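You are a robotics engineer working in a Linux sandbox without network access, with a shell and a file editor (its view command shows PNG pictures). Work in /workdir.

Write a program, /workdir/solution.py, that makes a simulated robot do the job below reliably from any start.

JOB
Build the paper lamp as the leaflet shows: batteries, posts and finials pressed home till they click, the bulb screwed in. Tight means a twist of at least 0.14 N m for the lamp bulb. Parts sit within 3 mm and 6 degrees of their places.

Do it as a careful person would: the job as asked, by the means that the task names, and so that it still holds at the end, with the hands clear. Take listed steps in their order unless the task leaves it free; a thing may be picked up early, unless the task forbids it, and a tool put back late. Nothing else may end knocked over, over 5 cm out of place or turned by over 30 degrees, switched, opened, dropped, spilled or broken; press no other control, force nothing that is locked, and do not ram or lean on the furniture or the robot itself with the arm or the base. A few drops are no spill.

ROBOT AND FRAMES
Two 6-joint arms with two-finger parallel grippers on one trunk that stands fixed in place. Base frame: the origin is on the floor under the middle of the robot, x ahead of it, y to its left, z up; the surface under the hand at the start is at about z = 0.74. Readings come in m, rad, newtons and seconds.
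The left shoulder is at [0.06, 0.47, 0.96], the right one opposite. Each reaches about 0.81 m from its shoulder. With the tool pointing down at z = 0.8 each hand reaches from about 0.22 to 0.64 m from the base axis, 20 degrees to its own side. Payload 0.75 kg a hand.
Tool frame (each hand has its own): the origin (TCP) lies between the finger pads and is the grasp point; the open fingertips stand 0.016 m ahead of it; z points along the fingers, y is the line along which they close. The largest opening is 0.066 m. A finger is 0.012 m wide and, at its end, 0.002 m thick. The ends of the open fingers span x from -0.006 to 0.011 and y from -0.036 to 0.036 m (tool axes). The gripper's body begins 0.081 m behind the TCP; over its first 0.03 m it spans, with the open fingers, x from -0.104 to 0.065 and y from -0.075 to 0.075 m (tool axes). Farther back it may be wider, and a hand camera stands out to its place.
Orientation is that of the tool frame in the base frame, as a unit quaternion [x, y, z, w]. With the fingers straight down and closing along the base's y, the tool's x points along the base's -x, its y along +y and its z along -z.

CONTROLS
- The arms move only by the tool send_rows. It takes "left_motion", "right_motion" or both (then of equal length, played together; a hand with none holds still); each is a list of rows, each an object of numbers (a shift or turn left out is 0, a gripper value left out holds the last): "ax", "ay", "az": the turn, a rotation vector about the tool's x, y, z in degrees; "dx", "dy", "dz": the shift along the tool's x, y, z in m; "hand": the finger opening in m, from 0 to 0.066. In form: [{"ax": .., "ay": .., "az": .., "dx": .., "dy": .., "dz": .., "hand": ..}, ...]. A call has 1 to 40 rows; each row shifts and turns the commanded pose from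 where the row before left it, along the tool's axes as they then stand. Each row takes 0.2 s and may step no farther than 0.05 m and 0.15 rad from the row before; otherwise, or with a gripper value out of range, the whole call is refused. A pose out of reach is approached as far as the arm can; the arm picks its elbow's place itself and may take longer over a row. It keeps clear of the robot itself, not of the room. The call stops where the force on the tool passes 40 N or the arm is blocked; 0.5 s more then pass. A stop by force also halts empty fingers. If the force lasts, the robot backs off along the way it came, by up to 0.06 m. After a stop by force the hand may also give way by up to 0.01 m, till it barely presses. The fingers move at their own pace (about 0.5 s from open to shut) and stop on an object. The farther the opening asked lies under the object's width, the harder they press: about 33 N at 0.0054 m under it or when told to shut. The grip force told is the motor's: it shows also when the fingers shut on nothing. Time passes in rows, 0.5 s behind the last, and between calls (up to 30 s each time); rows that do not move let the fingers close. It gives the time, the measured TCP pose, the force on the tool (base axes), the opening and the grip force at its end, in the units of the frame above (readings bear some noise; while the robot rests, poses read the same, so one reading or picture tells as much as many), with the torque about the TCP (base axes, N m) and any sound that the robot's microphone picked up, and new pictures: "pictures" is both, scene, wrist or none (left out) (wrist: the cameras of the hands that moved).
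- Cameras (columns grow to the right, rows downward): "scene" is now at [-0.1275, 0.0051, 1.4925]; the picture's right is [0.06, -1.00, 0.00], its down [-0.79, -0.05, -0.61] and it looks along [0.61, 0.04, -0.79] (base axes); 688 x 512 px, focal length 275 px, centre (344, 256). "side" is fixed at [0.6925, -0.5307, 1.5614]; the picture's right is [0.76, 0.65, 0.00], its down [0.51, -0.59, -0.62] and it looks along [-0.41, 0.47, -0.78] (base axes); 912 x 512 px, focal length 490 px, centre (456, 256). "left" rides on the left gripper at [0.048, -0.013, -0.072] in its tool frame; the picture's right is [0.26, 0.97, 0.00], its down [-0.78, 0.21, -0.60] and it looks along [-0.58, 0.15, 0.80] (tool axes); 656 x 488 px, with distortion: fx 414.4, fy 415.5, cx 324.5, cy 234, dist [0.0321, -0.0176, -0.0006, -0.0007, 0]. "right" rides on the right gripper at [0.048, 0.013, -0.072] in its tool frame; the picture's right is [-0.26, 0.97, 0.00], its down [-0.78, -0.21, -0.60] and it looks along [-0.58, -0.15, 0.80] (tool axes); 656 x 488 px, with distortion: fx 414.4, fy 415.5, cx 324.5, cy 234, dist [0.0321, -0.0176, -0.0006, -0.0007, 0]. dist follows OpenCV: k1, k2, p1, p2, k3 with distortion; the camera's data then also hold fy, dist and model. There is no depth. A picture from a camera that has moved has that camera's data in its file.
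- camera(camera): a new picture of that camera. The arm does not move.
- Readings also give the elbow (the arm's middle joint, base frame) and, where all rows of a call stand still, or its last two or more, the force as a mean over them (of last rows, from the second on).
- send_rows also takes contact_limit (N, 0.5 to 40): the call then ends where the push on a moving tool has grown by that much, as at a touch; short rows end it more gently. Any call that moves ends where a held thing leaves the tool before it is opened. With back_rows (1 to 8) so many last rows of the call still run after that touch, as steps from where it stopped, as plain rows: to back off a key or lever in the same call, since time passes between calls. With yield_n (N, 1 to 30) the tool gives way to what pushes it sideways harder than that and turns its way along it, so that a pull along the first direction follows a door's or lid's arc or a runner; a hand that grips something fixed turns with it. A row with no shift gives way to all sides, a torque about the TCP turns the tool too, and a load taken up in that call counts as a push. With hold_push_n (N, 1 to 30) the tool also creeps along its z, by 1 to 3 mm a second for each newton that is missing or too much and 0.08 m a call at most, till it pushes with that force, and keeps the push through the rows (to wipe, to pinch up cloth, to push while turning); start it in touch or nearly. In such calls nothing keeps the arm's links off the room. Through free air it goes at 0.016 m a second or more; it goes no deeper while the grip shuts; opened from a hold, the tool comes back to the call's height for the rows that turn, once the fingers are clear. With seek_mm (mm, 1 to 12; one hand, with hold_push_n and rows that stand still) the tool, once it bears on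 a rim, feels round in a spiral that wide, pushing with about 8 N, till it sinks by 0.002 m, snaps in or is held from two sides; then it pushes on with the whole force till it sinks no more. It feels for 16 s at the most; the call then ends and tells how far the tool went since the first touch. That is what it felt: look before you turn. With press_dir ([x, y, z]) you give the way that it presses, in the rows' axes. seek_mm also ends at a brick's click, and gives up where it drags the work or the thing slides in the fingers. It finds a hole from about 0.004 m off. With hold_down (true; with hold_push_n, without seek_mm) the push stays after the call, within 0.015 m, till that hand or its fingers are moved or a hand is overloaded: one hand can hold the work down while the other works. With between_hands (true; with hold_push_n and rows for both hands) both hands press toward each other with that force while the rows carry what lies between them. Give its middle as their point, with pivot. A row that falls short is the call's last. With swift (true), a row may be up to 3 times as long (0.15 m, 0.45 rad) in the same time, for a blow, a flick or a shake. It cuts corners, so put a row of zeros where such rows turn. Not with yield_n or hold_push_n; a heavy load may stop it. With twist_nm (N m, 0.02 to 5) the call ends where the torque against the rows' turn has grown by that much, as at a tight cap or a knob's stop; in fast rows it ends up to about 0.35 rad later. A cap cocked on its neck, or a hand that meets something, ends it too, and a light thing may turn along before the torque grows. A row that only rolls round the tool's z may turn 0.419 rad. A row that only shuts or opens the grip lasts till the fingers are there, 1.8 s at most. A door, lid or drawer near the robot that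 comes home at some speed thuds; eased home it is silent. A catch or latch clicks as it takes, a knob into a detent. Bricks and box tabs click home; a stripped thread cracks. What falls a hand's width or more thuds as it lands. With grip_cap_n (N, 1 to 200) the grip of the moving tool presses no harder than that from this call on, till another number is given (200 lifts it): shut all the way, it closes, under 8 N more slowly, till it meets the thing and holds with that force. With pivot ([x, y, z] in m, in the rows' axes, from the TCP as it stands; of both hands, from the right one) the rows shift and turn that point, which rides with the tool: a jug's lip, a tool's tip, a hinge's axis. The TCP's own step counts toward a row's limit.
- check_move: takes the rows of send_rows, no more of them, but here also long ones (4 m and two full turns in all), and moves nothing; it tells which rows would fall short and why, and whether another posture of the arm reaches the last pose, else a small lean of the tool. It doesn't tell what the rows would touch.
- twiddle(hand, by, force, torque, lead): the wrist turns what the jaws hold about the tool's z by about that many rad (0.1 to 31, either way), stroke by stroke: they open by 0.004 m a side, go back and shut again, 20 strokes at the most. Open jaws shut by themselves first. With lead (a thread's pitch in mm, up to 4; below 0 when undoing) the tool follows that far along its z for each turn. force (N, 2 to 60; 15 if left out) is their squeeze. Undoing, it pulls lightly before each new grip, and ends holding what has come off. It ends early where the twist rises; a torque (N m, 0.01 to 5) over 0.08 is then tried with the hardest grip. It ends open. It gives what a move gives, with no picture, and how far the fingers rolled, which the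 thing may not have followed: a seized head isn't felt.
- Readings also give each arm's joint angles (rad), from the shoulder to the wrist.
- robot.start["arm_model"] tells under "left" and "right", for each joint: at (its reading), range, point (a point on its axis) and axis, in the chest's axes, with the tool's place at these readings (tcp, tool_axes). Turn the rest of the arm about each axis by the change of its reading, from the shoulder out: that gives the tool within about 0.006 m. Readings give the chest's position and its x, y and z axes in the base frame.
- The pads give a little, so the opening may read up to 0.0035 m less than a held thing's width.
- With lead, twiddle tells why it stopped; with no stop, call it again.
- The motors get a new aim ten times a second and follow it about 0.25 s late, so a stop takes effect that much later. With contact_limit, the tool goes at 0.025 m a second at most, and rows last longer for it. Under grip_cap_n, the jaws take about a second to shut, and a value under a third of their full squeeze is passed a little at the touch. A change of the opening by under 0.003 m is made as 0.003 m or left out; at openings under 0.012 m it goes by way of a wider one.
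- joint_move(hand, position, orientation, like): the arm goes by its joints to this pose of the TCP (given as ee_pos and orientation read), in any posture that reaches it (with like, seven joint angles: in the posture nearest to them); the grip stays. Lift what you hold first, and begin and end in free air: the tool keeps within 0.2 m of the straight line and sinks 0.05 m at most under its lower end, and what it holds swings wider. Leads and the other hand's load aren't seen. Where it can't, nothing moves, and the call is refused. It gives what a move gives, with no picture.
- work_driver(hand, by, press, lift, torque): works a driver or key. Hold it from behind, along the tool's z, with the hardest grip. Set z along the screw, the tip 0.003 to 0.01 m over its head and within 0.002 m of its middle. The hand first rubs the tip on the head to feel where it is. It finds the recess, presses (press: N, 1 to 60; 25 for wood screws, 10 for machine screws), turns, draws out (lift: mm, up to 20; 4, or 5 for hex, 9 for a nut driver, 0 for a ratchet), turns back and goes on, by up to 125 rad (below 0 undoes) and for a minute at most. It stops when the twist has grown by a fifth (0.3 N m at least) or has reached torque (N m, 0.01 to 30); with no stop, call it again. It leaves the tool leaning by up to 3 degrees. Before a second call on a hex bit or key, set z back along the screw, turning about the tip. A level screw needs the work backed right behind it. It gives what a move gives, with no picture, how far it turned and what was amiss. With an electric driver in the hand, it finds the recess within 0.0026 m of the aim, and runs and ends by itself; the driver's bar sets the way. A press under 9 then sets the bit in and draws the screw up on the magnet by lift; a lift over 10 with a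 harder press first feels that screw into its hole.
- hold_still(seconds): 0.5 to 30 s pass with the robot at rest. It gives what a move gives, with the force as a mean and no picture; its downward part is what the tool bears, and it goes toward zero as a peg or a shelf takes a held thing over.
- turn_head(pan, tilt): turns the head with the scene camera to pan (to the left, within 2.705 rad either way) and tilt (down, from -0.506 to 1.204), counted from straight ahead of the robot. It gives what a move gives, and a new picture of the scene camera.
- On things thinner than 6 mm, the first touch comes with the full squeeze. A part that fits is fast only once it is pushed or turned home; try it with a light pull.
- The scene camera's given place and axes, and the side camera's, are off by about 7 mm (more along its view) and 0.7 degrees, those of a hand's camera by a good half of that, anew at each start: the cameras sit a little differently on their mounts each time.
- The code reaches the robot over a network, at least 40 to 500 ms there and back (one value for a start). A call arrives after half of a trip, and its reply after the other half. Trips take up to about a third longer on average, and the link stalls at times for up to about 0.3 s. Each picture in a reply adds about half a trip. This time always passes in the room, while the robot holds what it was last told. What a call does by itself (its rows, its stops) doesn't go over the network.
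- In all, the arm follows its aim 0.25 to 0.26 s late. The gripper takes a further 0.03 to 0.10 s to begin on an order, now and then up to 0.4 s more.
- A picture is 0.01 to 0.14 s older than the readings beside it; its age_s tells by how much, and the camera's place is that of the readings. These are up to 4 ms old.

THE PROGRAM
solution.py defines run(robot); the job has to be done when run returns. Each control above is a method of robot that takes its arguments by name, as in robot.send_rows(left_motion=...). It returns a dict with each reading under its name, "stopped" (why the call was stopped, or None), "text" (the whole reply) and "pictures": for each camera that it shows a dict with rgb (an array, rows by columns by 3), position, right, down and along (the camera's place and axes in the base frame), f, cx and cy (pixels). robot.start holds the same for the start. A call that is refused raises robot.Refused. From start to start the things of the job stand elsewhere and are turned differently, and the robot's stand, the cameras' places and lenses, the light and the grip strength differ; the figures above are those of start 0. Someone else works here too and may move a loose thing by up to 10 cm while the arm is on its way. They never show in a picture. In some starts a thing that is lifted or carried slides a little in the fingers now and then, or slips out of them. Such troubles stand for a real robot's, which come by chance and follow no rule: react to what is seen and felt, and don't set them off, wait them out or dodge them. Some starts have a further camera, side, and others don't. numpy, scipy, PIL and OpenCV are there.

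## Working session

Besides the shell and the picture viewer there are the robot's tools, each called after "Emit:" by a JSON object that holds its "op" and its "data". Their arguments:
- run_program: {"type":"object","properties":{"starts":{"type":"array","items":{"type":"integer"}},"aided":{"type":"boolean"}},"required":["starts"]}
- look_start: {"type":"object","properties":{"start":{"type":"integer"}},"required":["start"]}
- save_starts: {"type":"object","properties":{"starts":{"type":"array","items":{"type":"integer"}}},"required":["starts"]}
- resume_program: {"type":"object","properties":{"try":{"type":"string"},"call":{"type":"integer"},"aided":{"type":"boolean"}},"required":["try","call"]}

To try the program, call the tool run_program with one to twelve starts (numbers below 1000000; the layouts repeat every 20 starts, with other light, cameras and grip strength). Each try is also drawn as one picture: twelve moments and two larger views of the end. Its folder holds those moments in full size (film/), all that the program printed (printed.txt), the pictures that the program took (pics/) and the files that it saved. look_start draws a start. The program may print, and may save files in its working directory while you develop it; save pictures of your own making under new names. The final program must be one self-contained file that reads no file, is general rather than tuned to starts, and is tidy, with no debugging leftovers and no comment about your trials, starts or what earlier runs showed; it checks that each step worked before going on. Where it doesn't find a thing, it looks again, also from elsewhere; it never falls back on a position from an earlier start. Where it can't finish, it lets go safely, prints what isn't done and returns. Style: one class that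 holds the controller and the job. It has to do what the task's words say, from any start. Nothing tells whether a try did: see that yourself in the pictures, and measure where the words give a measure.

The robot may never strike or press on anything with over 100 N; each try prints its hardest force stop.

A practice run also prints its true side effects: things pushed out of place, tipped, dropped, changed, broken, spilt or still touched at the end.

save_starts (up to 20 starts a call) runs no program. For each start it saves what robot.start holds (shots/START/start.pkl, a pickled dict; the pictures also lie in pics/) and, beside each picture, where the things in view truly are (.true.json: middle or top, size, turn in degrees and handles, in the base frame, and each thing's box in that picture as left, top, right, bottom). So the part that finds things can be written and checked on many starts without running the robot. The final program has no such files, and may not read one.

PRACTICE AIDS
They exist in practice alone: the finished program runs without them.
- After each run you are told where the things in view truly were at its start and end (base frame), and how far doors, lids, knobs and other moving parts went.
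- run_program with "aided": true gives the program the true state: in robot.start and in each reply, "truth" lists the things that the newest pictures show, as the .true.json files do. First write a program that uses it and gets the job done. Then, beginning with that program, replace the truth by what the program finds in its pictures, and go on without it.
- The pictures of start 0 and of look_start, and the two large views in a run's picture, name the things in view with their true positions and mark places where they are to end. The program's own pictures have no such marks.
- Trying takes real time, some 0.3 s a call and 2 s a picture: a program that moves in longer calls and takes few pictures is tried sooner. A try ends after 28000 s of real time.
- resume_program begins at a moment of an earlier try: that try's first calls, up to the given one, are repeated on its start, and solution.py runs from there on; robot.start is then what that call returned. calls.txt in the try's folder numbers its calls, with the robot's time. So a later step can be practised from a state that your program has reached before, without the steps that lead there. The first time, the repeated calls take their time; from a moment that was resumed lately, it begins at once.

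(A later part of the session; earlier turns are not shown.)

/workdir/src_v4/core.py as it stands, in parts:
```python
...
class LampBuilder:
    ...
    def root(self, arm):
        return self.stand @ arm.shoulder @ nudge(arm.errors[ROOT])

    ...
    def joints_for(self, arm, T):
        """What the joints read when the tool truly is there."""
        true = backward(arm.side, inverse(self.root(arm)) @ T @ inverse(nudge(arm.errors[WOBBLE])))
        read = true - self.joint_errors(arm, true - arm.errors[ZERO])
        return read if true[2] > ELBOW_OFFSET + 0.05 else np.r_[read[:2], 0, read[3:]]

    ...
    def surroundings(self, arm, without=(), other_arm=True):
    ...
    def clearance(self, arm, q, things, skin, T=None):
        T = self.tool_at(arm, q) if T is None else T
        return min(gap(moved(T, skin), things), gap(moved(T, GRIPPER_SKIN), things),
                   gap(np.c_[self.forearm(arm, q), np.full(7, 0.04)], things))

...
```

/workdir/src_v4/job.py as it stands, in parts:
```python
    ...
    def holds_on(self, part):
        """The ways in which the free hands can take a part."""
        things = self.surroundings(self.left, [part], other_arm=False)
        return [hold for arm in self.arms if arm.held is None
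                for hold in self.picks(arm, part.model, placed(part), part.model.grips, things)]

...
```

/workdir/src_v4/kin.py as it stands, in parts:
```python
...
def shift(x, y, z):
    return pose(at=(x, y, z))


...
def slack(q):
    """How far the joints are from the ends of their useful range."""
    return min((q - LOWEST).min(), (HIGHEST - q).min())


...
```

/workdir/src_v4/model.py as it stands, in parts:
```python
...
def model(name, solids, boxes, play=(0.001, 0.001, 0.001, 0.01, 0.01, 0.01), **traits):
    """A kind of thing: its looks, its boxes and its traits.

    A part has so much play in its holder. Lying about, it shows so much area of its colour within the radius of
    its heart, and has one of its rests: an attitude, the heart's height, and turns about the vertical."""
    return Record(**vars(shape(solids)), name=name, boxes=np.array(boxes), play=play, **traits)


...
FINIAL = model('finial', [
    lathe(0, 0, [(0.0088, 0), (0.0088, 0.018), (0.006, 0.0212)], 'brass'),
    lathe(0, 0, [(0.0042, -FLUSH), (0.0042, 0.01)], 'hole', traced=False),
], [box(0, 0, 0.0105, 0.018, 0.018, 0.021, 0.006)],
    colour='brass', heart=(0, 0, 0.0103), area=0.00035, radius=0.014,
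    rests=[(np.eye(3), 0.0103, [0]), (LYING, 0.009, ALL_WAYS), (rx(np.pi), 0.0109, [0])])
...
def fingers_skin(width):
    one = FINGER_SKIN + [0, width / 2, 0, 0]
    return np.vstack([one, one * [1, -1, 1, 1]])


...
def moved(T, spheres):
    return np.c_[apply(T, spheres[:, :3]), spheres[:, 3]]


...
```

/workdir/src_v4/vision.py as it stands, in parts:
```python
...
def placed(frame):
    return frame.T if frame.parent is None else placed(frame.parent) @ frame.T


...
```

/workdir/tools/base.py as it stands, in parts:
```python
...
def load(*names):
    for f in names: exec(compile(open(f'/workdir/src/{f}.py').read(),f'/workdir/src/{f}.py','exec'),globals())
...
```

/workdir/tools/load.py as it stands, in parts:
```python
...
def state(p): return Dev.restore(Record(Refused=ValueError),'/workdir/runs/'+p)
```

```bash
cd /workdir; grep -n -v "REPLY\|cpu" runs/020_start172/dev.txt | tail -n 90 | cut -c1-230
```

```text
805:[863 1357] rival 0.7432 77.9 0.7525 78.37 [ -0.2  -0.6   0.1 -18.    3.6   0. ]
806:[863 1357] base share 0.8332 53.53
807:[863 1357] misfit finial [ 0.6  2.  34.6] [ 6. -0. -2.]
808:[866 1359] see 213 l [-0.0, 0.0, -0.0, 0.3, -0.7, -0.5] r [-0.1, -0.4, -0.2, 0.2, 0.1, -0.4] 0.75/601 finial 0.77/79 [0.0, -0.0, 0.0, 0.1, 0.7, 0.1]
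809:[866 1359] misfit finial [ 0.7  0.4 18.8] [-0. -0. -2.]
810:[869 1362] see 214 l [0.1, 0.1, 0.1, -0.1, -0.1, -0.4] r [0.1, -0.0, -0.1, 0.1, 0.1, -0.1] 0.76/586 finial 0.77/80 [0.0, -0.0, -0.0, -0.3, -0.1, 0.0]
811:[869 1362] misfit finial [-0.2  0.2  8.3] [ 3. -6. -2.]
812:[870 1365] pressed 5 [8.1, 9.0, 9.9] [-0.12, 0.06, -0.21] False
813:[873 1366] see 215 l [0.1, 0.0, 0.0, 0.0, -0.0, -0.3] r [0.1, 0.0, 0.1, 0.0, -0.1, -0.0] 0.71/574 finial 0.70/79 [0.0, 0.1, -0.0, 2.0, -0.3, 0.0]
814:[873 1366] rival 0.7013 79.12 0.7026 79.57 [ 0.   0.   0.   1.1 -0.5  0. ]
815:[873 1366] misfit finial [ 0.5 -1.1  1.5] [-4. -8. -6.]
816:[873 1366] misfit finial [ 0.5 -1.1  1.5] [-4. -8. -6.]
817:[873 1366] misfit finial [ 0.5 -1.1  1.5] [-4. -8. -6.]
818:[873 1366] misfit finial [ 0.5 -1.1  1.5] [-4. -8. -6.]
820:[874 1368] pressed 12 [19.1, 19.6, 23.0] [0.06, 0.16, -0.23] True
821:[877 1369] see 216 l [-0.0, 0.1, -0.0, -0.1, -0.2, -0.2] r [-0.1, 0.0, -0.0, -0.1, -0.1, 0.1] 0.70/561 finial 0.60/79 [0.0, 0.1, 0.1, -0.3, 0.2, -0.0]
822:[877 1369] rival 0.603 79.43 0.6003 79.21 [ 0.   0.1 -0.   0.5 -0.3  0. ]
823:[877 1369] misfit finial [ 0.5 -0.6  0.2] [-0. -5. -6.]
824:[882 1373] see 217 l [0.0, -0.0, -0.1, 0.1, -0.2, -0.0] r [0.1, -0.2, -0.0, 0.4, 0.4, -0.4] 0.72/591 finial 0.62/61 [-0.2, -0.3, -2.3, 0.5, -1.0, 0.4]
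825:[882 1373] rival 0.6184 61.38 0.8591 91.71 [-0.1  0.1  3.1  1.1  6.   4.5]
826:[882 1373] JUMP
827:[882 1373] see 218 l [-0.0, -0.0, -0.0, 0.0, -0.1, -0.0] r [0.0, -0.0, 0.0, 0.1, 0.2, -0.1] 0.75/622 finial 0.86/91 [0.0, -0.1, -0.1, -0.1, -0.4, 0.1]
828:[882 1373] CHECKPOINT 882 call 882
829:[882 1373] misfit finial [ 0.4 -0.6  0.4] [ 0. -1.  0.]
830:[882 1373] DONE finial
831:[882 1373] CHECKPOINT 882 call 882
832:[882 1373] TAKE finial [-0.0117 -0.377   0.0004] right z [ 0.3917  0.6784 -0.6216] at [0.0004 0.0007 0.0109] put_in 3.76
833:[885 1391] see 219 r [0.3, 0.1, 0.1, -0.3, 0.4, 0.3] 0.83/118 finial 0.99/51 [-0.1, -0.4, 0.2, -8.7, -0.4, 4.1]
834:[885 1391] guesses finial [-0.0117 -0.3772  0.0005] True [-0.  0.  1.] 913 0.99 [ 0.  0. -1.] 515 0.65 [-0.6 -0.8 -0. ] 478 0.39
835:[887 1392] see 220 r [-0.0, -0.0, -0.0, 0.1, 0.3, 0.0] 0.96/104 finial 0.98/52 [-0.0, 0.0, -0.3, -1.6, 2.4, 2.1]
836:[888 1394] at part right [-0.3651  0.5063 -0.2128]
837:[889 1395] closed 0.0171
838:[890 1396] lift 0.015 [-1.7817 -0.0849 14.4599] [12.3, 0.0, -12.2]
839:[891 1398] lift 0.03 [-0.4193  0.2655 30.4967] [8.9, -1.0, -10.4]
840:[892 1398] see 221 r [0.1, -0.1, 0.1, 0.2, 0.3, -0.2] 0.76/121 finial 0.59/53 [-0.7, -1.0, -3.2, 10.1, -3.0, -0.1]
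841:[892 1398] rival 0.5901 53.94 0.6909 52.55 [  0.7   1.   -0.8 -16.5   6.7   0.1]
842:[892 1398] JUMP
843:[892 1398] see 222 r [0.0, 0.0, 0.0, 0.1, 0.1, -0.3] 0.78/112 finial 0.67/53 [0.1, 0.1, -0.1, 0.3, 1.0, 0.1]
844:[892 1398] CHECKPOINT 892 call 892
845:[892 1398] STEP put_in right 1.77 0
846:[898 1415] see 223 l [0.5, 0.1, -0.3, -0.6, -0.4, 0.4] r [0.0, -0.1, 0.0, -0.2, -0.3, -0.5] 0.77/1058 finial 0.76/83 [0.3, 0.3, -0.3, 1.8, -0.3, 0.1]
847:[898 1415] base share 0.609 3.618
848:[898 1415] misfit finial [-0.7  0.6 36.8] [4. 2. 2.]
849:[901 1417] see 224 l [0.1, 0.0, 0.0, -0.2, 0.1, 0.2] r [-0.1, -0.1, -0.1, -0.1, 0.1, -0.1] 0.77/864 finial 0.77/83 [0.1, 0.1, -0.0, 1.4, -0.8, 0.1]
850:[901 1417] misfit finial [ 1.1 -0.3 17.6] [-3.  4. -5.]
851:[904 1420] see 225 l [0.1, 0.0, -0.0, -0.1, 0.1, 0.2] r [0.0, -0.0, -0.2, 0.2, 0.0, -0.0] 0.77/816 finial 0.79/81 [0.0, 0.1, -0.1, 2.5, -0.4, -0.0]
852:[904 1420] misfit finial [-0.  -0.2  5.6] [ 5. -4. -5.]
853:[904 1420] misfit finial [-0.  -0.2  5.6] [ 5. -4. -5.]
854:[904 1420] misfit finial [-0.  -0.2  5.6] [ 5. -4. -5.]
855:[904 1420] misfit finial [-0.  -0.2  5.6] [ 5. -4. -5.]
856:[907 1422] see 226 l [-0.0, 0.0, -0.1, -0.2, -0.0, 0.2] r [0.0, -0.0, -0.0, 0.1, 0.1, -0.1] 0.77/781 finial 0.69/82 [-0.0, 0.0, -0.0, 0.2, 0.4, -0.0]
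857:[907 1422] rival 0.6907 82.35 0.6935 82.36 [-0.  -0.   0.  -0.4 -0.2 -0. ]
858:[907 1422] misfit finial [-0.3 -0.2  1.2] [-2. -6.  1.]
859:[907 1422] misfit finial [-0.3 -0.2  1.2] [-2. -6.  1.]
861:[908 1425] pressed 12 [3.4, 6.4, 18.6] [-0.06, -0.31, -0.16] True
862:[911 1426] see 227 l [0.1, 0.0, -0.1, -0.2, 0.1, -0.0] r [-0.0, -0.0, 0.1, -0.1, 0.3, -0.0] 0.76/774 finial 0.59/82 [0.0, 0.0, 0.3, -1.1, 1.0, 0.0]
863:[911 1426] rival 0.5922 82.93 0.5956 82.94 [-0.  -0.   0.  -0.8  0.1 -0.1]
864:[911 1426] misfit finial [-0.1 -0.4  0.2] [ -6. -13.   3.]
865:[916 1431] see 228 l [0.1, 0.0, -0.1, -0.0, 0.0, 0.1] r [0.1, -0.1, 0.0, 0.2, 0.1, 0.1] 0.78/1045 finial 0.70/102 [-0.7, -0.3, -0.0, 0.4, -1.2, -0.2]
866:[916 1431] rival 0.7024 102.3 0.7222 101.5 [-0.2  0.1  0.   4.2 13.  -1.2]
867:[916 1431] CHECKPOINT 916 call 916
868:[916 1431] misfit finial [-0.2 -0.4  0. ] [ -4. -14.   1.]
869:[916 1431] DONE finial
870:[916 1431] CHECKPOINT 916 call 916
871:[916 1431] SETBACK no finial is within reach
872:[916 1431] CHECKPOINT 916 call 916
873:[916 1431] SETBACK no finial is within reach
874:[916 1431] CHECKPOINT 916 call 916
875:[916 1431] SETBACK no finial is within reach
876:[916 1431] CHECKPOINT 916 call 916
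877:[916 1431] SETBACK no finial is within reach
878:[916 1431] CHECKPOINT 916 call 916
879:[916 1431] SETBACK no finial is within reach
880:[916 1431] CHECKPOINT 916 call 916
881:[916 1431] SETBACK no finial is within reach
882:[916 1431] CHECKPOINT 916 call 916
883:[916 1431] SETBACK no finial is within reach
884:[916 1431] CHECKPOINT 916 call 916
885:[916 1431] SETBACK no finial is within reach
886:[916 1431] CHECKPOINT 916 call 916
887:[916 1431] SETBACK no finial is within reach
888:[916 1431] CHECKPOINT 916 call 916
889:[916 1431] SETBACK no finial is within reach
890:[916 1431] CHECKPOINT 916 call 916
891:[916 1431] SETBACK no finial is within reach
892:[916 1431] CHECKPOINT 916 call 916
893:[916 1431] SETBACK no finial is within reach
894:[916 1431] CHECKPOINT 916 call 916
895:[916 1431] SETBACK no finial is within reach
896:[916 1431] SETBACK finial 4 could not be put in
```

```bash
cd /workdir; cat tools/load.py; cat > /tmp/a.py <<'E'
exec(open('tools/load.py').read())
b=state('020_start172/state_916.pkl')
for p in b.parts:
    if not p.done: print(p.model.name,placed(p)[:3,3],placed(p)[:3,2],p.loose,p.astray)
for a in b.arms: print(a.name,b.root(a)[:3,3],a.joints)
p=[p for p in b.parts if p.model is FINIAL and not p.done][0]
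things=b.surroundings(b.left,[p],other_arm=False)
for s in (0,12):
  b.setbacks=s
  print(s,[(h.arm.name,h.merit,h.grip[:3,2]) for h in b.holds_on(p)])
b.setbacks=0
for arm in b.arms:
  for bonus,grip in FINIAL.grips:
    best=None
    for G in FINIAL.ways@grip:
        T=placed(p)
        if not(abs(T[2] @ G[:, 1]) < FINIAL.askew and T[2] @ G[:, 2] < 0.2): continue
        q=b.joints_for(arm,T@G)
        if slack(q)>0:
            skin=np.vstack([fingers_skin(0.03),fingers_skin(0.0176)])
            r=b.clearance(arm,q,things,moved(shift(*(0.0045*(T@G)[2,:3])),skin))
            if best is None or r>best[0]: best=r,slack(q),(T@G)[:3,2]
    if best: print(arm.name,grip[:3,2],best)
E
python3 /tmp/a.py; ls runs/020_start172 | grep -v "^see\|^state"
```

```text
# exec this, then b=state('015_start101/state_82.pkl')
import os,sys
os.makedirs('/tmp/st',exist_ok=True); os.chdir('/tmp/st')
exec(compile(open('/workdir/solution.py').read(),'/workdir/solution.py','exec'))
def state(p): return Dev.restore(Record(Refused=ValueError),'/workdir/runs/'+p)
base [-0.0103  0.0167  0.0004] [-0.0008  0.0001  1.    ] False False
finial [-0.0177 -0.2494  0.009 ] [-0.1737  0.9848 -0.0012] True False
roof [-0.0279 -0.212  -0.0003] [-0.0025  0.0005  1.    ] True False
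left [-0.4796  0.4699  0.2097] [ 0.5217  0.5882  1.0592  0.582   1.5493 -0.9491]
right [-0.4746 -0.4719  0.2109] [ 1.1639  0.5714  1.2634 -0.937   0.7876  1.2365]
0 []
12 []
right [ 0.7174  0.     -0.6967] (np.float64(-0.02354234180373283), np.float64(0.03758705772029458), array([ 0.1213, -0.6869, -0.7165]))
right [ 0.7174  0.     -0.6967] (np.float64(-0.02358872214644117), np.float64(0.05664961534507884), array([ 0.1213, -0.6869, -0.7165]))
right [ 0.7833  0.     -0.6216] (np.float64(-0.014595552542787058), np.float64(0.10529168524152288), array([ 0.1083, -0.6131, -0.7826]))
right [ 0.7833  0.     -0.6216] (np.float64(-0.009945466987175251), np.float64(0.12227249737434098), array([ 0.1083, -0.6131, -0.7826]))
right [ 0.8415  0.     -0.5403] (np.float64(-0.008988091652436029), np.float64(0.1657450471922366), array([ 0.0941, -0.533 , -0.8408]))
right [ 0.8415  0.     -0.5403] (np.float64(-0.008860216348701327), np.float64(0.18087469663429512), array([ 0.0941, -0.533 , -0.8408]))
right [ 0.8912  0.     -0.4536] (np.float64(-0.008689253097356128), np.float64(0.21963489808088532), array([ 0.0791, -0.4477, -0.8907]))
right [ 0.8912  0.     -0.4536] (np.float64(-0.008299987054550907), np.float64(0.23299473606955012), array([ 0.0791, -0.4477, -0.8907]))
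right [ 0.9636  0.     -0.2675] (np.float64(-0.008161742691591789), np.float64(0.3084376061234826), array([ 0.0468, -0.2645, -0.9632]))
right [ 0.9636  0.     -0.2675] (np.float64(-0.007946699621223921), np.float64(0.3182358996571957), array([ 0.0468, -0.2645, -0.9632]))
right [ 0.9975  0.     -0.0707] (np.float64(-0.007912109137024682), np.float64(0.3714004382199174), array([ 0.0126, -0.0708, -0.9974]))
right [ 0.9975  0.     -0.0707] (np.float64(-0.007846610992799917), np.float64(0.37743762235249156), array([ 0.0126, -0.0708, -0.9974]))
right [0.9917 0.     0.1288] (np.float64(-0.008559463233383016), np.float64(0.4071174504276084), array([-0.0221,  0.1257, -0.9918]))
right [0.9917 0.     0.1288] (np.float64(-0.008688008869500524), np.float64(0.40918511534387814), array([-0.0221,  0.1257, -0.9918]))
right [0.9463 0.     0.3233] (np.float64(-0.00827399330752563), np.float64(0.4144934670318786), array([-0.0559,  0.3173, -0.9467]))
right [0.9463 0.     0.3233] (np.float64(-0.008350060038050253), np.float64(0.41251107551219346), array([-0.0559,  0.3173, -0.9467]))
right [0.8632 0.     0.5048] (np.float64(-0.00843448463006752), np.float64(0.39355066982753617), array([-0.0874,  0.4962, -0.8638]))
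right [0.8632 0.     0.5048] (np.float64(-0.008939073451800792), np.float64(0.3876408285924373), array([-0.0874,  0.4962, -0.8638]))
right [0.7457 0.     0.6663] (np.float64(-0.008999786979546023), np.float64(0.34579284770511354), array([-0.1155,  0.6553, -0.7465]))
right [0.7457 0.     0.6663] (np.float64(-0.008571331603859342), np.float64(0.33629260016209517), array([-0.1155,  0.6553, -0.7465]))
calls.txt
dev.txt
film
film.png
log.pkl
pics
printed.txt
solution.py
```

```bash
cd /workdir; grep -n -v "REPLY\|cpu\|CHECKPOINT" runs/020_start174/dev.txt | tail -n 130 | cut -c1-250
```

```text
2208:[3065 5371] rival 0.421 81.4 0.4227 82.93 [-0.   0.  -0.1 -2.9 -2.5 -0. ]
2209:[3065 5371] rival 0.421 81.4 0.4178 83.51 [ 0.  -0.  -0.1 -7.1 -6.8 -0. ]
2210:[3065 5371] misfit finial [-1.3 -1.  16.3] [ 0. -0.  6.]
2211:[3065 5371] misfit finial [-1.3 -1.  16.3] [ 0. -0.  6.]
2212:[3068 5374] see 569 l [-0.0, 0.0, -0.1, -0.1, -0.0, -0.1] r [0.1, 0.0, -0.0, -0.0, -0.0, -0.1] 0.78/1015 finial 0.38/81 [0.0, 0.0, -0.0, -0.2, -0.5, 0.0]
2213:[3068 5374] rival 0.3787 81.48 0.3696 83.34 [ 0.1 -0.1 -0.  -4.9 -4.6 -0. ]
2214:[3068 5374] rival 0.3787 81.48 0.3511 88.94 [ 0.1 -0.1 -0.1 -7.6 -7.3 -0. ]
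2215:[3068 5374] misfit finial [-0.9 -0.4 17.4] [-1. -1.  6.]
2216:[3071 5378] see 570 l [0.1, -0.0, -0.0, -0.2, -0.1, -0.0] r [0.1, 0.0, 0.0, -0.2, -0.1, -0.1] 0.79/954 finial 0.45/81 [0.1, -0.0, 0.0, -0.7, -0.6, -0.0]
2217:[3071 5378] rival 0.452 81.91 0.4496 81.39 [ 0.  -0.   0.  -0.6 -0.6  0. ]
2218:[3071 5378] misfit finial [-0.6  1.5 13.9] [13. 20.  1.]
2219:[3072 5382] pressed 5 [8.5, 10.1, 11.4] [-0.04, 0.02, 0.04] False
2220:[3075 5383] see 571 l [0.1, 0.0, -0.0, -0.1, -0.1, -0.0] r [-0.0, -0.1, 0.0, -0.1, -0.1, -0.0] 0.80/954 finial 0.45/81 [-0.1, 0.1, -0.0, 1.6, 1.4, 0.0]
2221:[3075 5383] rival 0.4499 81.2 0.4538 81.08 [-0.   0.   0.   2.5  2.6 -0. ]
2222:[3075 5383] rival 0.4499 81.2 0.4541 80.83 [-0.   0.   0.   3.9  4.  -0. ]
2223:[3075 5383] misfit finial [-0.6  1.1 14. ] [10. 22. -0.]
2224:[3075 5383] misfit finial [-0.6  1.1 14. ] [10. 22. -0.]
2225:[3075 5383] RETRY
2226:[3078 5386] see 572 l [0.0, -0.0, -0.1, 0.0, -0.1, -0.2] r [0.0, 0.0, 0.0, 0.2, -0.2, -0.1] 0.77/1019 finial 0.35/81 [0.0, -0.0, 0.0, -0.5, -0.3, 0.0]
2227:[3078 5386] rival 0.3501 81.93 0.3582 82.92 [ 0.  -0.  -0.  -1.1 -1.2 -0. ]
2228:[3078 5386] rival 0.3501 81.93 0.3567 82.89 [ 0.  -0.  -0.  -1.9 -2.  -0. ]
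2229:[3078 5386] misfit finial [-0.5  0.7 23.8] [ 9. 26. -4.]
2230:[3081 5389] see 573 l [0.1, 0.0, -0.0, 0.0, -0.1, -0.0] r [-0.1, -0.0, -0.1, -0.0, -0.3, -0.1] 0.78/1019 finial 0.38/82 [-0.0, 0.0, 0.0, 1.6, 1.4, 0.1]
2231:[3081 5389] rival 0.3838 82.1 0.3882 82.19 [-0.   0.   0.   5.5  5.7 -0.1]
2232:[3081 5389] rival 0.3838 82.1 0.4037 79.83 [-0.   0.   0.1  8.6  8.8 -0.1]
2233:[3081 5389] misfit finial [-0.7 -0.4 21.8] [ 2.  1. -6.]
2234:[3084 5394] see 574 l [0.0, -0.1, 0.0, 0.1, -0.0, 0.1] r [-0.0, 0.0, 0.0, -0.2, -0.1, -0.2] 0.77/934 finial 0.42/81 [-0.0, 0.0, -0.0, 0.8, 0.6, 0.1]
2235:[3084 5394] rival 0.4231 81.01 0.4289 82.33 [-0.1  0.1 -0.   0.3  0.6 -0.1]
2236:[3084 5394] rival 0.4231 81.01 0.4287 82.33 [-0.1  0.1 -0.   0.7  0.9 -0.1]
2237:[3084 5394] misfit finial [-0.5  4.  13.9] [ 13.  17. -13.]
2238:[3084 5394] misfit finial [-0.5  4.  13.9] [ 13.  17. -13.]
2239:[3084 5394] misfit finial [-0.5  4.  13.9] [ 13.  17. -13.]
2240:[3084 5394] RETRY
2241:[3087 5397] see 575 l [-0.0, -0.0, -0.1, -0.0, -0.1, -0.1] r [0.2, -0.0, 0.1, 0.3, -0.1, -0.0] 0.78/1006 finial 0.37/81 [0.0, -0.0, 0.0, -1.1, -0.9, -0.0]
2242:[3087 5397] rival 0.3746 81.27 0.362 85.46 [ 0.  -0.   0.  -2.1 -2.3  0. ]
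2243:[3087 5397] rival 0.3746 81.27 0.3638 85.32 [ 0.  -0.  -0.  -4.1 -4.2  0. ]
2244:[3087 5397] misfit finial [-1.   4.8 22.1] [ 12.  18. -15.]
2245:[3090 5400] see 576 l [0.0, -0.0, 0.0, -0.1, -0.1, -0.1] r [-0.1, -0.0, 0.0, -0.0, -0.2, -0.1] 0.77/1013 finial 0.38/82 [-0.0, 0.0, 0.0, 0.3, 0.4, -0.0]
2246:[3090 5400] rival 0.3816 82.31 0.3726 82.32 [-0.1  0.  -0.   2.1  2.   0. ]
2247:[3090 5400] rival 0.3816 82.31 0.3668 83.37 [  0.7  -0.7  -3.9 -63.1 -63.    0.1]
2248:[3090 5400] misfit finial [-0.6 -1.1 20.1] [ -3.   4. -19.]
2249:[3093 5405] see 577 l [0.1, 0.0, 0.0, -0.0, -0.2, 0.0] r [-0.2, -0.1, -0.0, -0.4, -0.0, 0.0] 0.77/919 finial 0.47/77 [-0.0, 0.0, -0.0, 1.4, 1.3, 0.0]
2250:[3093 5405] rival 0.4728 77.58 0.4821 77.56 [-0.   0.   0.   1.   1.1 -0. ]
2251:[3093 5405] misfit finial [-9.7  2.  11.6] [ 15.  17. -17.]
2252:[3093 5405] misfit finial [-9.7  2.  11.6] [ 15.  17. -17.]
2253:[3093 5405] misfit finial [-9.7  2.  11.6] [ 15.  17. -17.]
2254:[3093 5405] RETRY
2255:[3096 5408] see 578 l [-0.0, 0.0, -0.1, -0.2, -0.1, -0.1] r [0.1, 0.0, 0.1, 0.1, -0.1, -0.1] 0.77/930 finial 0.41/83 [0.0, 0.0, 0.0, 0.7, 0.7, 0.1]
2256:[3096 5408] rival 0.4141 83.21 0.4165 83.22 [ 0.  -0.   0.  -0.2 -0.2 -0.1]
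2257:[3096 5408] rival 0.4141 83.21 0.4168 83.22 [ 0.  -0.   0.   0.1  0.1 -0.1]
2258:[3096 5408] SETBACK the finial does not go in
2260:[3096 5408] misfit finial [-9.5  3.  20.7] [ 25.  20. -16.]
2261:[3096 5408] STEP lay_down right -0.2752 
2262:[3099 5426] see 579 r [-0.0, 0.3, 0.1, -1.0, 0.4, 0.7] 0.59/249 finial 0.17/49 [0.1, -0.1, -1.0, -0.9, -1.0, 0.0]
2263:[3099 5426] rival 0.1749 49.3 0.5104 50.43 [ -2.    2.1  -0.5 -40.8 -40.6   0. ]
2264:[3099 5426] JUMP
2265:[3099 5426] see 580 r [0.0, 0.0, -0.0, -0.2, 0.1, 0.2] 0.62/250 finial 0.40/50 [0.2, -0.3, -1.5, 1.3, 1.4, -0.0]
2266:[3099 5426] rival 0.3994 50.95 0.5477 40.37 [-0.7  0.8  1.7 21.5 21.3  0. ]
2267:[3099 5426] JUMP
2268:[3099 5426] see 581 r [-0.0, 0.0, -0.0, -0.1, 0.0, 0.1] 0.66/245 finial 0.55/45 [0.0, 0.0, -0.0, -2.3, -0.6, -0.0]
2269:[3105 5436] see 582 r [0.1, 0.3, 0.1, -0.9, 0.1, 0.4] 0.66/284 finial 0.57/50 [-0.5, -1.5, 0.5, 5.0, 3.1, 7.1]
2271:[3105 5436] TAKE finial [-0.2163  0.0792  0.0005] left z [-0.     -0.6442 -0.7648] at [-0.     -0.0006  0.0107] put_in 5.411
2272:[3108 5451] see 583 l [0.1, -0.6, 0.4, -0.2, -0.3, -0.9] 0.67/249 finial 0.67/53 [0.5, -1.4, 0.9, 2.9, 9.4, -10.9]
2273:[3108 5451] guesses finial [-0.2153  0.08    0.0214] True [-0. -0. -1.] 960 0.88 [ 0. -0.  1.] 744 0.55 [0.6 0.8 0. ] 693 0.58
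2274:[3108 5451] SETBACK the finial lies another way round than it seemed
2276:[3108 5451] TAKE finial [-0.2153  0.08    0.0214] left z [ 0.3729 -0.6458  0.6663] at [ 0.0004 -0.0006  0.0122] lay_down 0.4021
2277:[3111 5468] see 584 l [0.3, 0.6, 0.4, -1.3, 1.4, 0.5] 0.87/273 finial 0.90/52 [-0.6, 1.0, 0.3, 4.5, 2.1, -0.1]
2278:[3111 5468] guesses finial [-0.216   0.0786  0.0213] True [ 0.  0. -1.] 903 0.91 [-0.4 -0.9 -0. ] 618 0.54 [-0. -0.  1.] 523 0.56
2279:[3113 5470] see 585 l [-0.1, 0.2, -0.0, -0.2, 0.4, 0.1] 0.75/183 finial 0.83/48 [-0.2, -0.0, 0.2, 0.6, 8.1, -1.7]
2280:[3115 5473] at part left [ 0.3391 -0.863   0.4176]
2281:[3116 5475] closed 0.0168
2282:[3117 5476] lift 0.015 [-0.6534 -0.2668 13.9826] [6.6, -16.0, -10.5]
2283:[3118 5478] lift 0.03 [-0.136   0.0773 28.3523] [6.1, -14.5, -9.9]
2284:[3119 5478] see 586 l [0.1, 0.2, 0.1, -0.6, 0.6, 0.5] 0.75/216 finial 0.62/44 [0.2, -0.5, 0.3, -4.1, -3.6, 0.0]
2285:[3119 5478] rival 0.6151 44.5 0.5813 42.38 [ 0.2 -0.2  0.   2.6  2.6 -0. ]
2287:[3119 5478] STEP lay_down left -0.5467 
2288:[3121 5486] see 587 l [0.8, 0.6, 0.4, -0.3, 0.6, 0.1] 0.45/154 finial 0.47/44 [0.1, -0.2, -0.0, 3.8, 1.0, 0.0]
2289:[3121 5486] rival 0.4657 44.24 0.5425 44.94 [  0.7  -1.1   0.3 -18.8  -9.7   0. ]
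2290:[3127 5494] see 588 l [0.4, 0.4, 0.4, -0.1, 0.2, -0.6] 0.71/191 finial 0.88/50 [0.7, 0.3, 0.1, 14.5, -14.0, -0.8]
2292:[3127 5494] TAKE finial [-0.1906  0.144   0.0089] left z [ 0.3587 -0.6212 -0.6967] at [ 0.0004 -0.0006  0.0108] put_in 5.031
2293:[3130 5505] see 589 l [0.3, 0.1, -0.2, -0.4, 1.3, 0.5] 0.79/293 finial 0.77/56 [0.1, 0.6, 0.9, 3.2, 0.7, 0.7]
2294:[3130 5505] guesses finial [-0.1915  0.1431  0.0095] True [-0.9 -0.4 -0. ] 633 0.77 [ 0.9  0.4 -0. ] 377 0.77 [ 0. -0.  1.] 315 0.18
2295:[3132 5508] see 590 l [0.1, 0.1, -0.0, -0.2, 0.4, 0.0] 0.69/214 finial 0.73/63 [0.1, 0.1, 0.4, -5.1, -4.4, 2.0]
2296:[3133 5510] at part left [ 0.7916 -0.8677  0.0288]
2297:[3134 5511] closed 0.0168
2298:[3135 5512] lift 0.015 [ 1.7778 -1.5402 12.3069] [3.3, -7.7, -10.8]
2299:[3136 5514] lift 0.03 [ 2.8547 -1.4393 28.6496] [4.7, -9.8, -11.0]
2300:[3137 5514] see 591 l [0.3, 0.2, -0.0, -0.0, 0.6, 0.1] 0.66/247 finial 0.54/50 [0.5, -0.6, 0.0, 8.7, 6.2, -0.2]
2301:[3137 5514] rival 0.537 50.8 0.5267 53.08 [  0.2  -0.6  -1.1 -10.4  -7.1   0.1]
2303:[3137 5514] STEP put_in left 2.583 0
2304:[3142 5531] see 592 l [1.2, -0.2, 0.2, 0.5, 1.3, -0.5] r [-0.2, -0.3, -0.0, 1.6, -0.3, -0.4] 0.76/967 finial 0.65/80 [0.1, -0.4, -1.5, 19.2, 11.0, 0.1]
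2305:[3142 5531] rival 0.654 80.18 0.6521 77.19 [ 0.1  0.1 -0.2  3.2  1.9 -0. ]
2306:[3142 5531] base share 0.8839 62.37
2307:[3142 5531] misfit finial [ 1.9  1.4 34.1] [ 7. 29.  7.]
2308:[3145 5535] see 593 l [0.2, 0.0, -0.1, 0.1, 0.3, -0.2] r [-0.1, -0.1, 0.0, 0.2, 0.0, -0.0] 0.76/961 finial 0.66/79 [-0.0, -0.0, -0.1, 3.3, 2.2, -0.1]
2309:[3145 5535] rival 0.6581 79.44 0.6416 79.5 [-0.   0.  -0.2  7.5  4.1  0.1]
2310:[3145 5535] misfit finial [ 0.6  2.2 18.8] [ 1.  3. 13.]
2311:[3145 5535] misfit finial [ 0.6  2.2 18.8] [ 1.  3. 13.]
2312:[3148 5538] see 594 l [0.1, 0.0, -0.1, 0.1, 0.1, -0.1] r [0.0, 0.1, 0.0, 0.1, 0.2, -0.2] 0.75/957 finial 0.62/79 [-0.0, 0.0, 0.0, 0.9, 0.8, -0.1]
2313:[3148 5538] rival 0.625 79.42 0.6065 79.11 [-0.   0.1  0.1  2.8  1.4  0.1]
2314:[3148 5538] misfit finial [ 0.5  1.7 18.1] [-3.  6. 19.]
2315:[3151 5543] see 595 l [0.1, -0.1, -0.0, 0.3, 0.2, -0.0] r [-0.0, 0.0, -0.1, 0.2, -0.3, -0.1] 0.77/927 finial 0.66/80 [0.0, -0.1, -0.2, 0.5, 0.1, -0.1]
2316:[3151 5543] rival 0.6597 80.61 0.6609 79.29 [ 0.  -0.  -0.1  0.2  0.3  0.1]
2317:[3151 5543] misfit finial [0.3 0.8 4.9] [ 0. -4. 18.]
2318:[3151 5543] misfit finial [0.3 0.8 4.9] [ 0. -4. 18.]
2319:[3151 5543] misfit finial [0.3 0.8 4.9] [ 0. -4. 18.]
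2320:[3151 5543] misfit finial [0.3 0.8 4.9] [ 0. -4. 18.]
2321:[3151 5543] misfit finial [0.3 0.8 4.9] [ 0. -4. 18.]
2323:[3152 5547] pressed 12 [-0.2, 6.4, 14.8] [-0.3, -0.25, -0.31] True
2324:[3155 5548] see 596 l [-0.0, -0.1, -0.0, 0.3, -0.4, -0.0] r [-0.1, -0.1, -0.1, 0.3, -0.2, -0.1] 0.74/924 finial 0.59/82 [-0.1, 0.1, 0.1, 7.3, 4.8, -0.1]
2325:[3155 5548] rival 0.5865 82.08 0.5882 82.74 [-0.   0.1 -0.1 11.8  6.3  0.1]
2326:[3155 5548] misfit finial [-0.3  0.4  0.6] [ 2. -8. 10.]
2327:[3160 5554] see 597 l [0.0, -0.2, -0.2, 0.3, -0.3, -0.4] r [-0.0, -0.1, -0.0, 0.2, -0.0, -0.2] 0.79/1119 finial 0.81/95 [-0.3, 1.9, -0.5, 0.8, -0.1, 0.1]
2328:[3160 5554] rival 0.8071 95.49 0.8012 95.41 [ -0.   -0.   -0.1  -2.2   7.4 -11.2]
2330:[3160 5554] misfit finial [-0.3  0.4  0.5] [ 3. -8. 11.]
2331:[3160 5554] DONE finial
2333:[3160 5554] SETBACK no finial is within reach
2335:[3160 5554] SETBACK no finial is within reach
2337:[3160 5554] SETBACK no finial is within reach
2339:[3160 5554] SETBACK no finial is within reach
2341:[3160 5554] SETBACK no finial is within reach
2343:[3160 5554] SETBACK no finial is within reach
2345:[3160 5554] SETBACK no finial is within reach
2347:[3160 5554] SETBACK no finial is within reach
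2349:[3160 5554] SETBACK no finial is within reach
2351:[3160 5554] SETBACK no finial is within reach
2353:[3160 5554] SETBACK no finial is within reach
2355:[3160 5554] SETBACK no finial is within reach
2357:[3160 5554] SETBACK no finial is within reach
2358:[3160 5554] SETBACK finial 4 could not be put in
```

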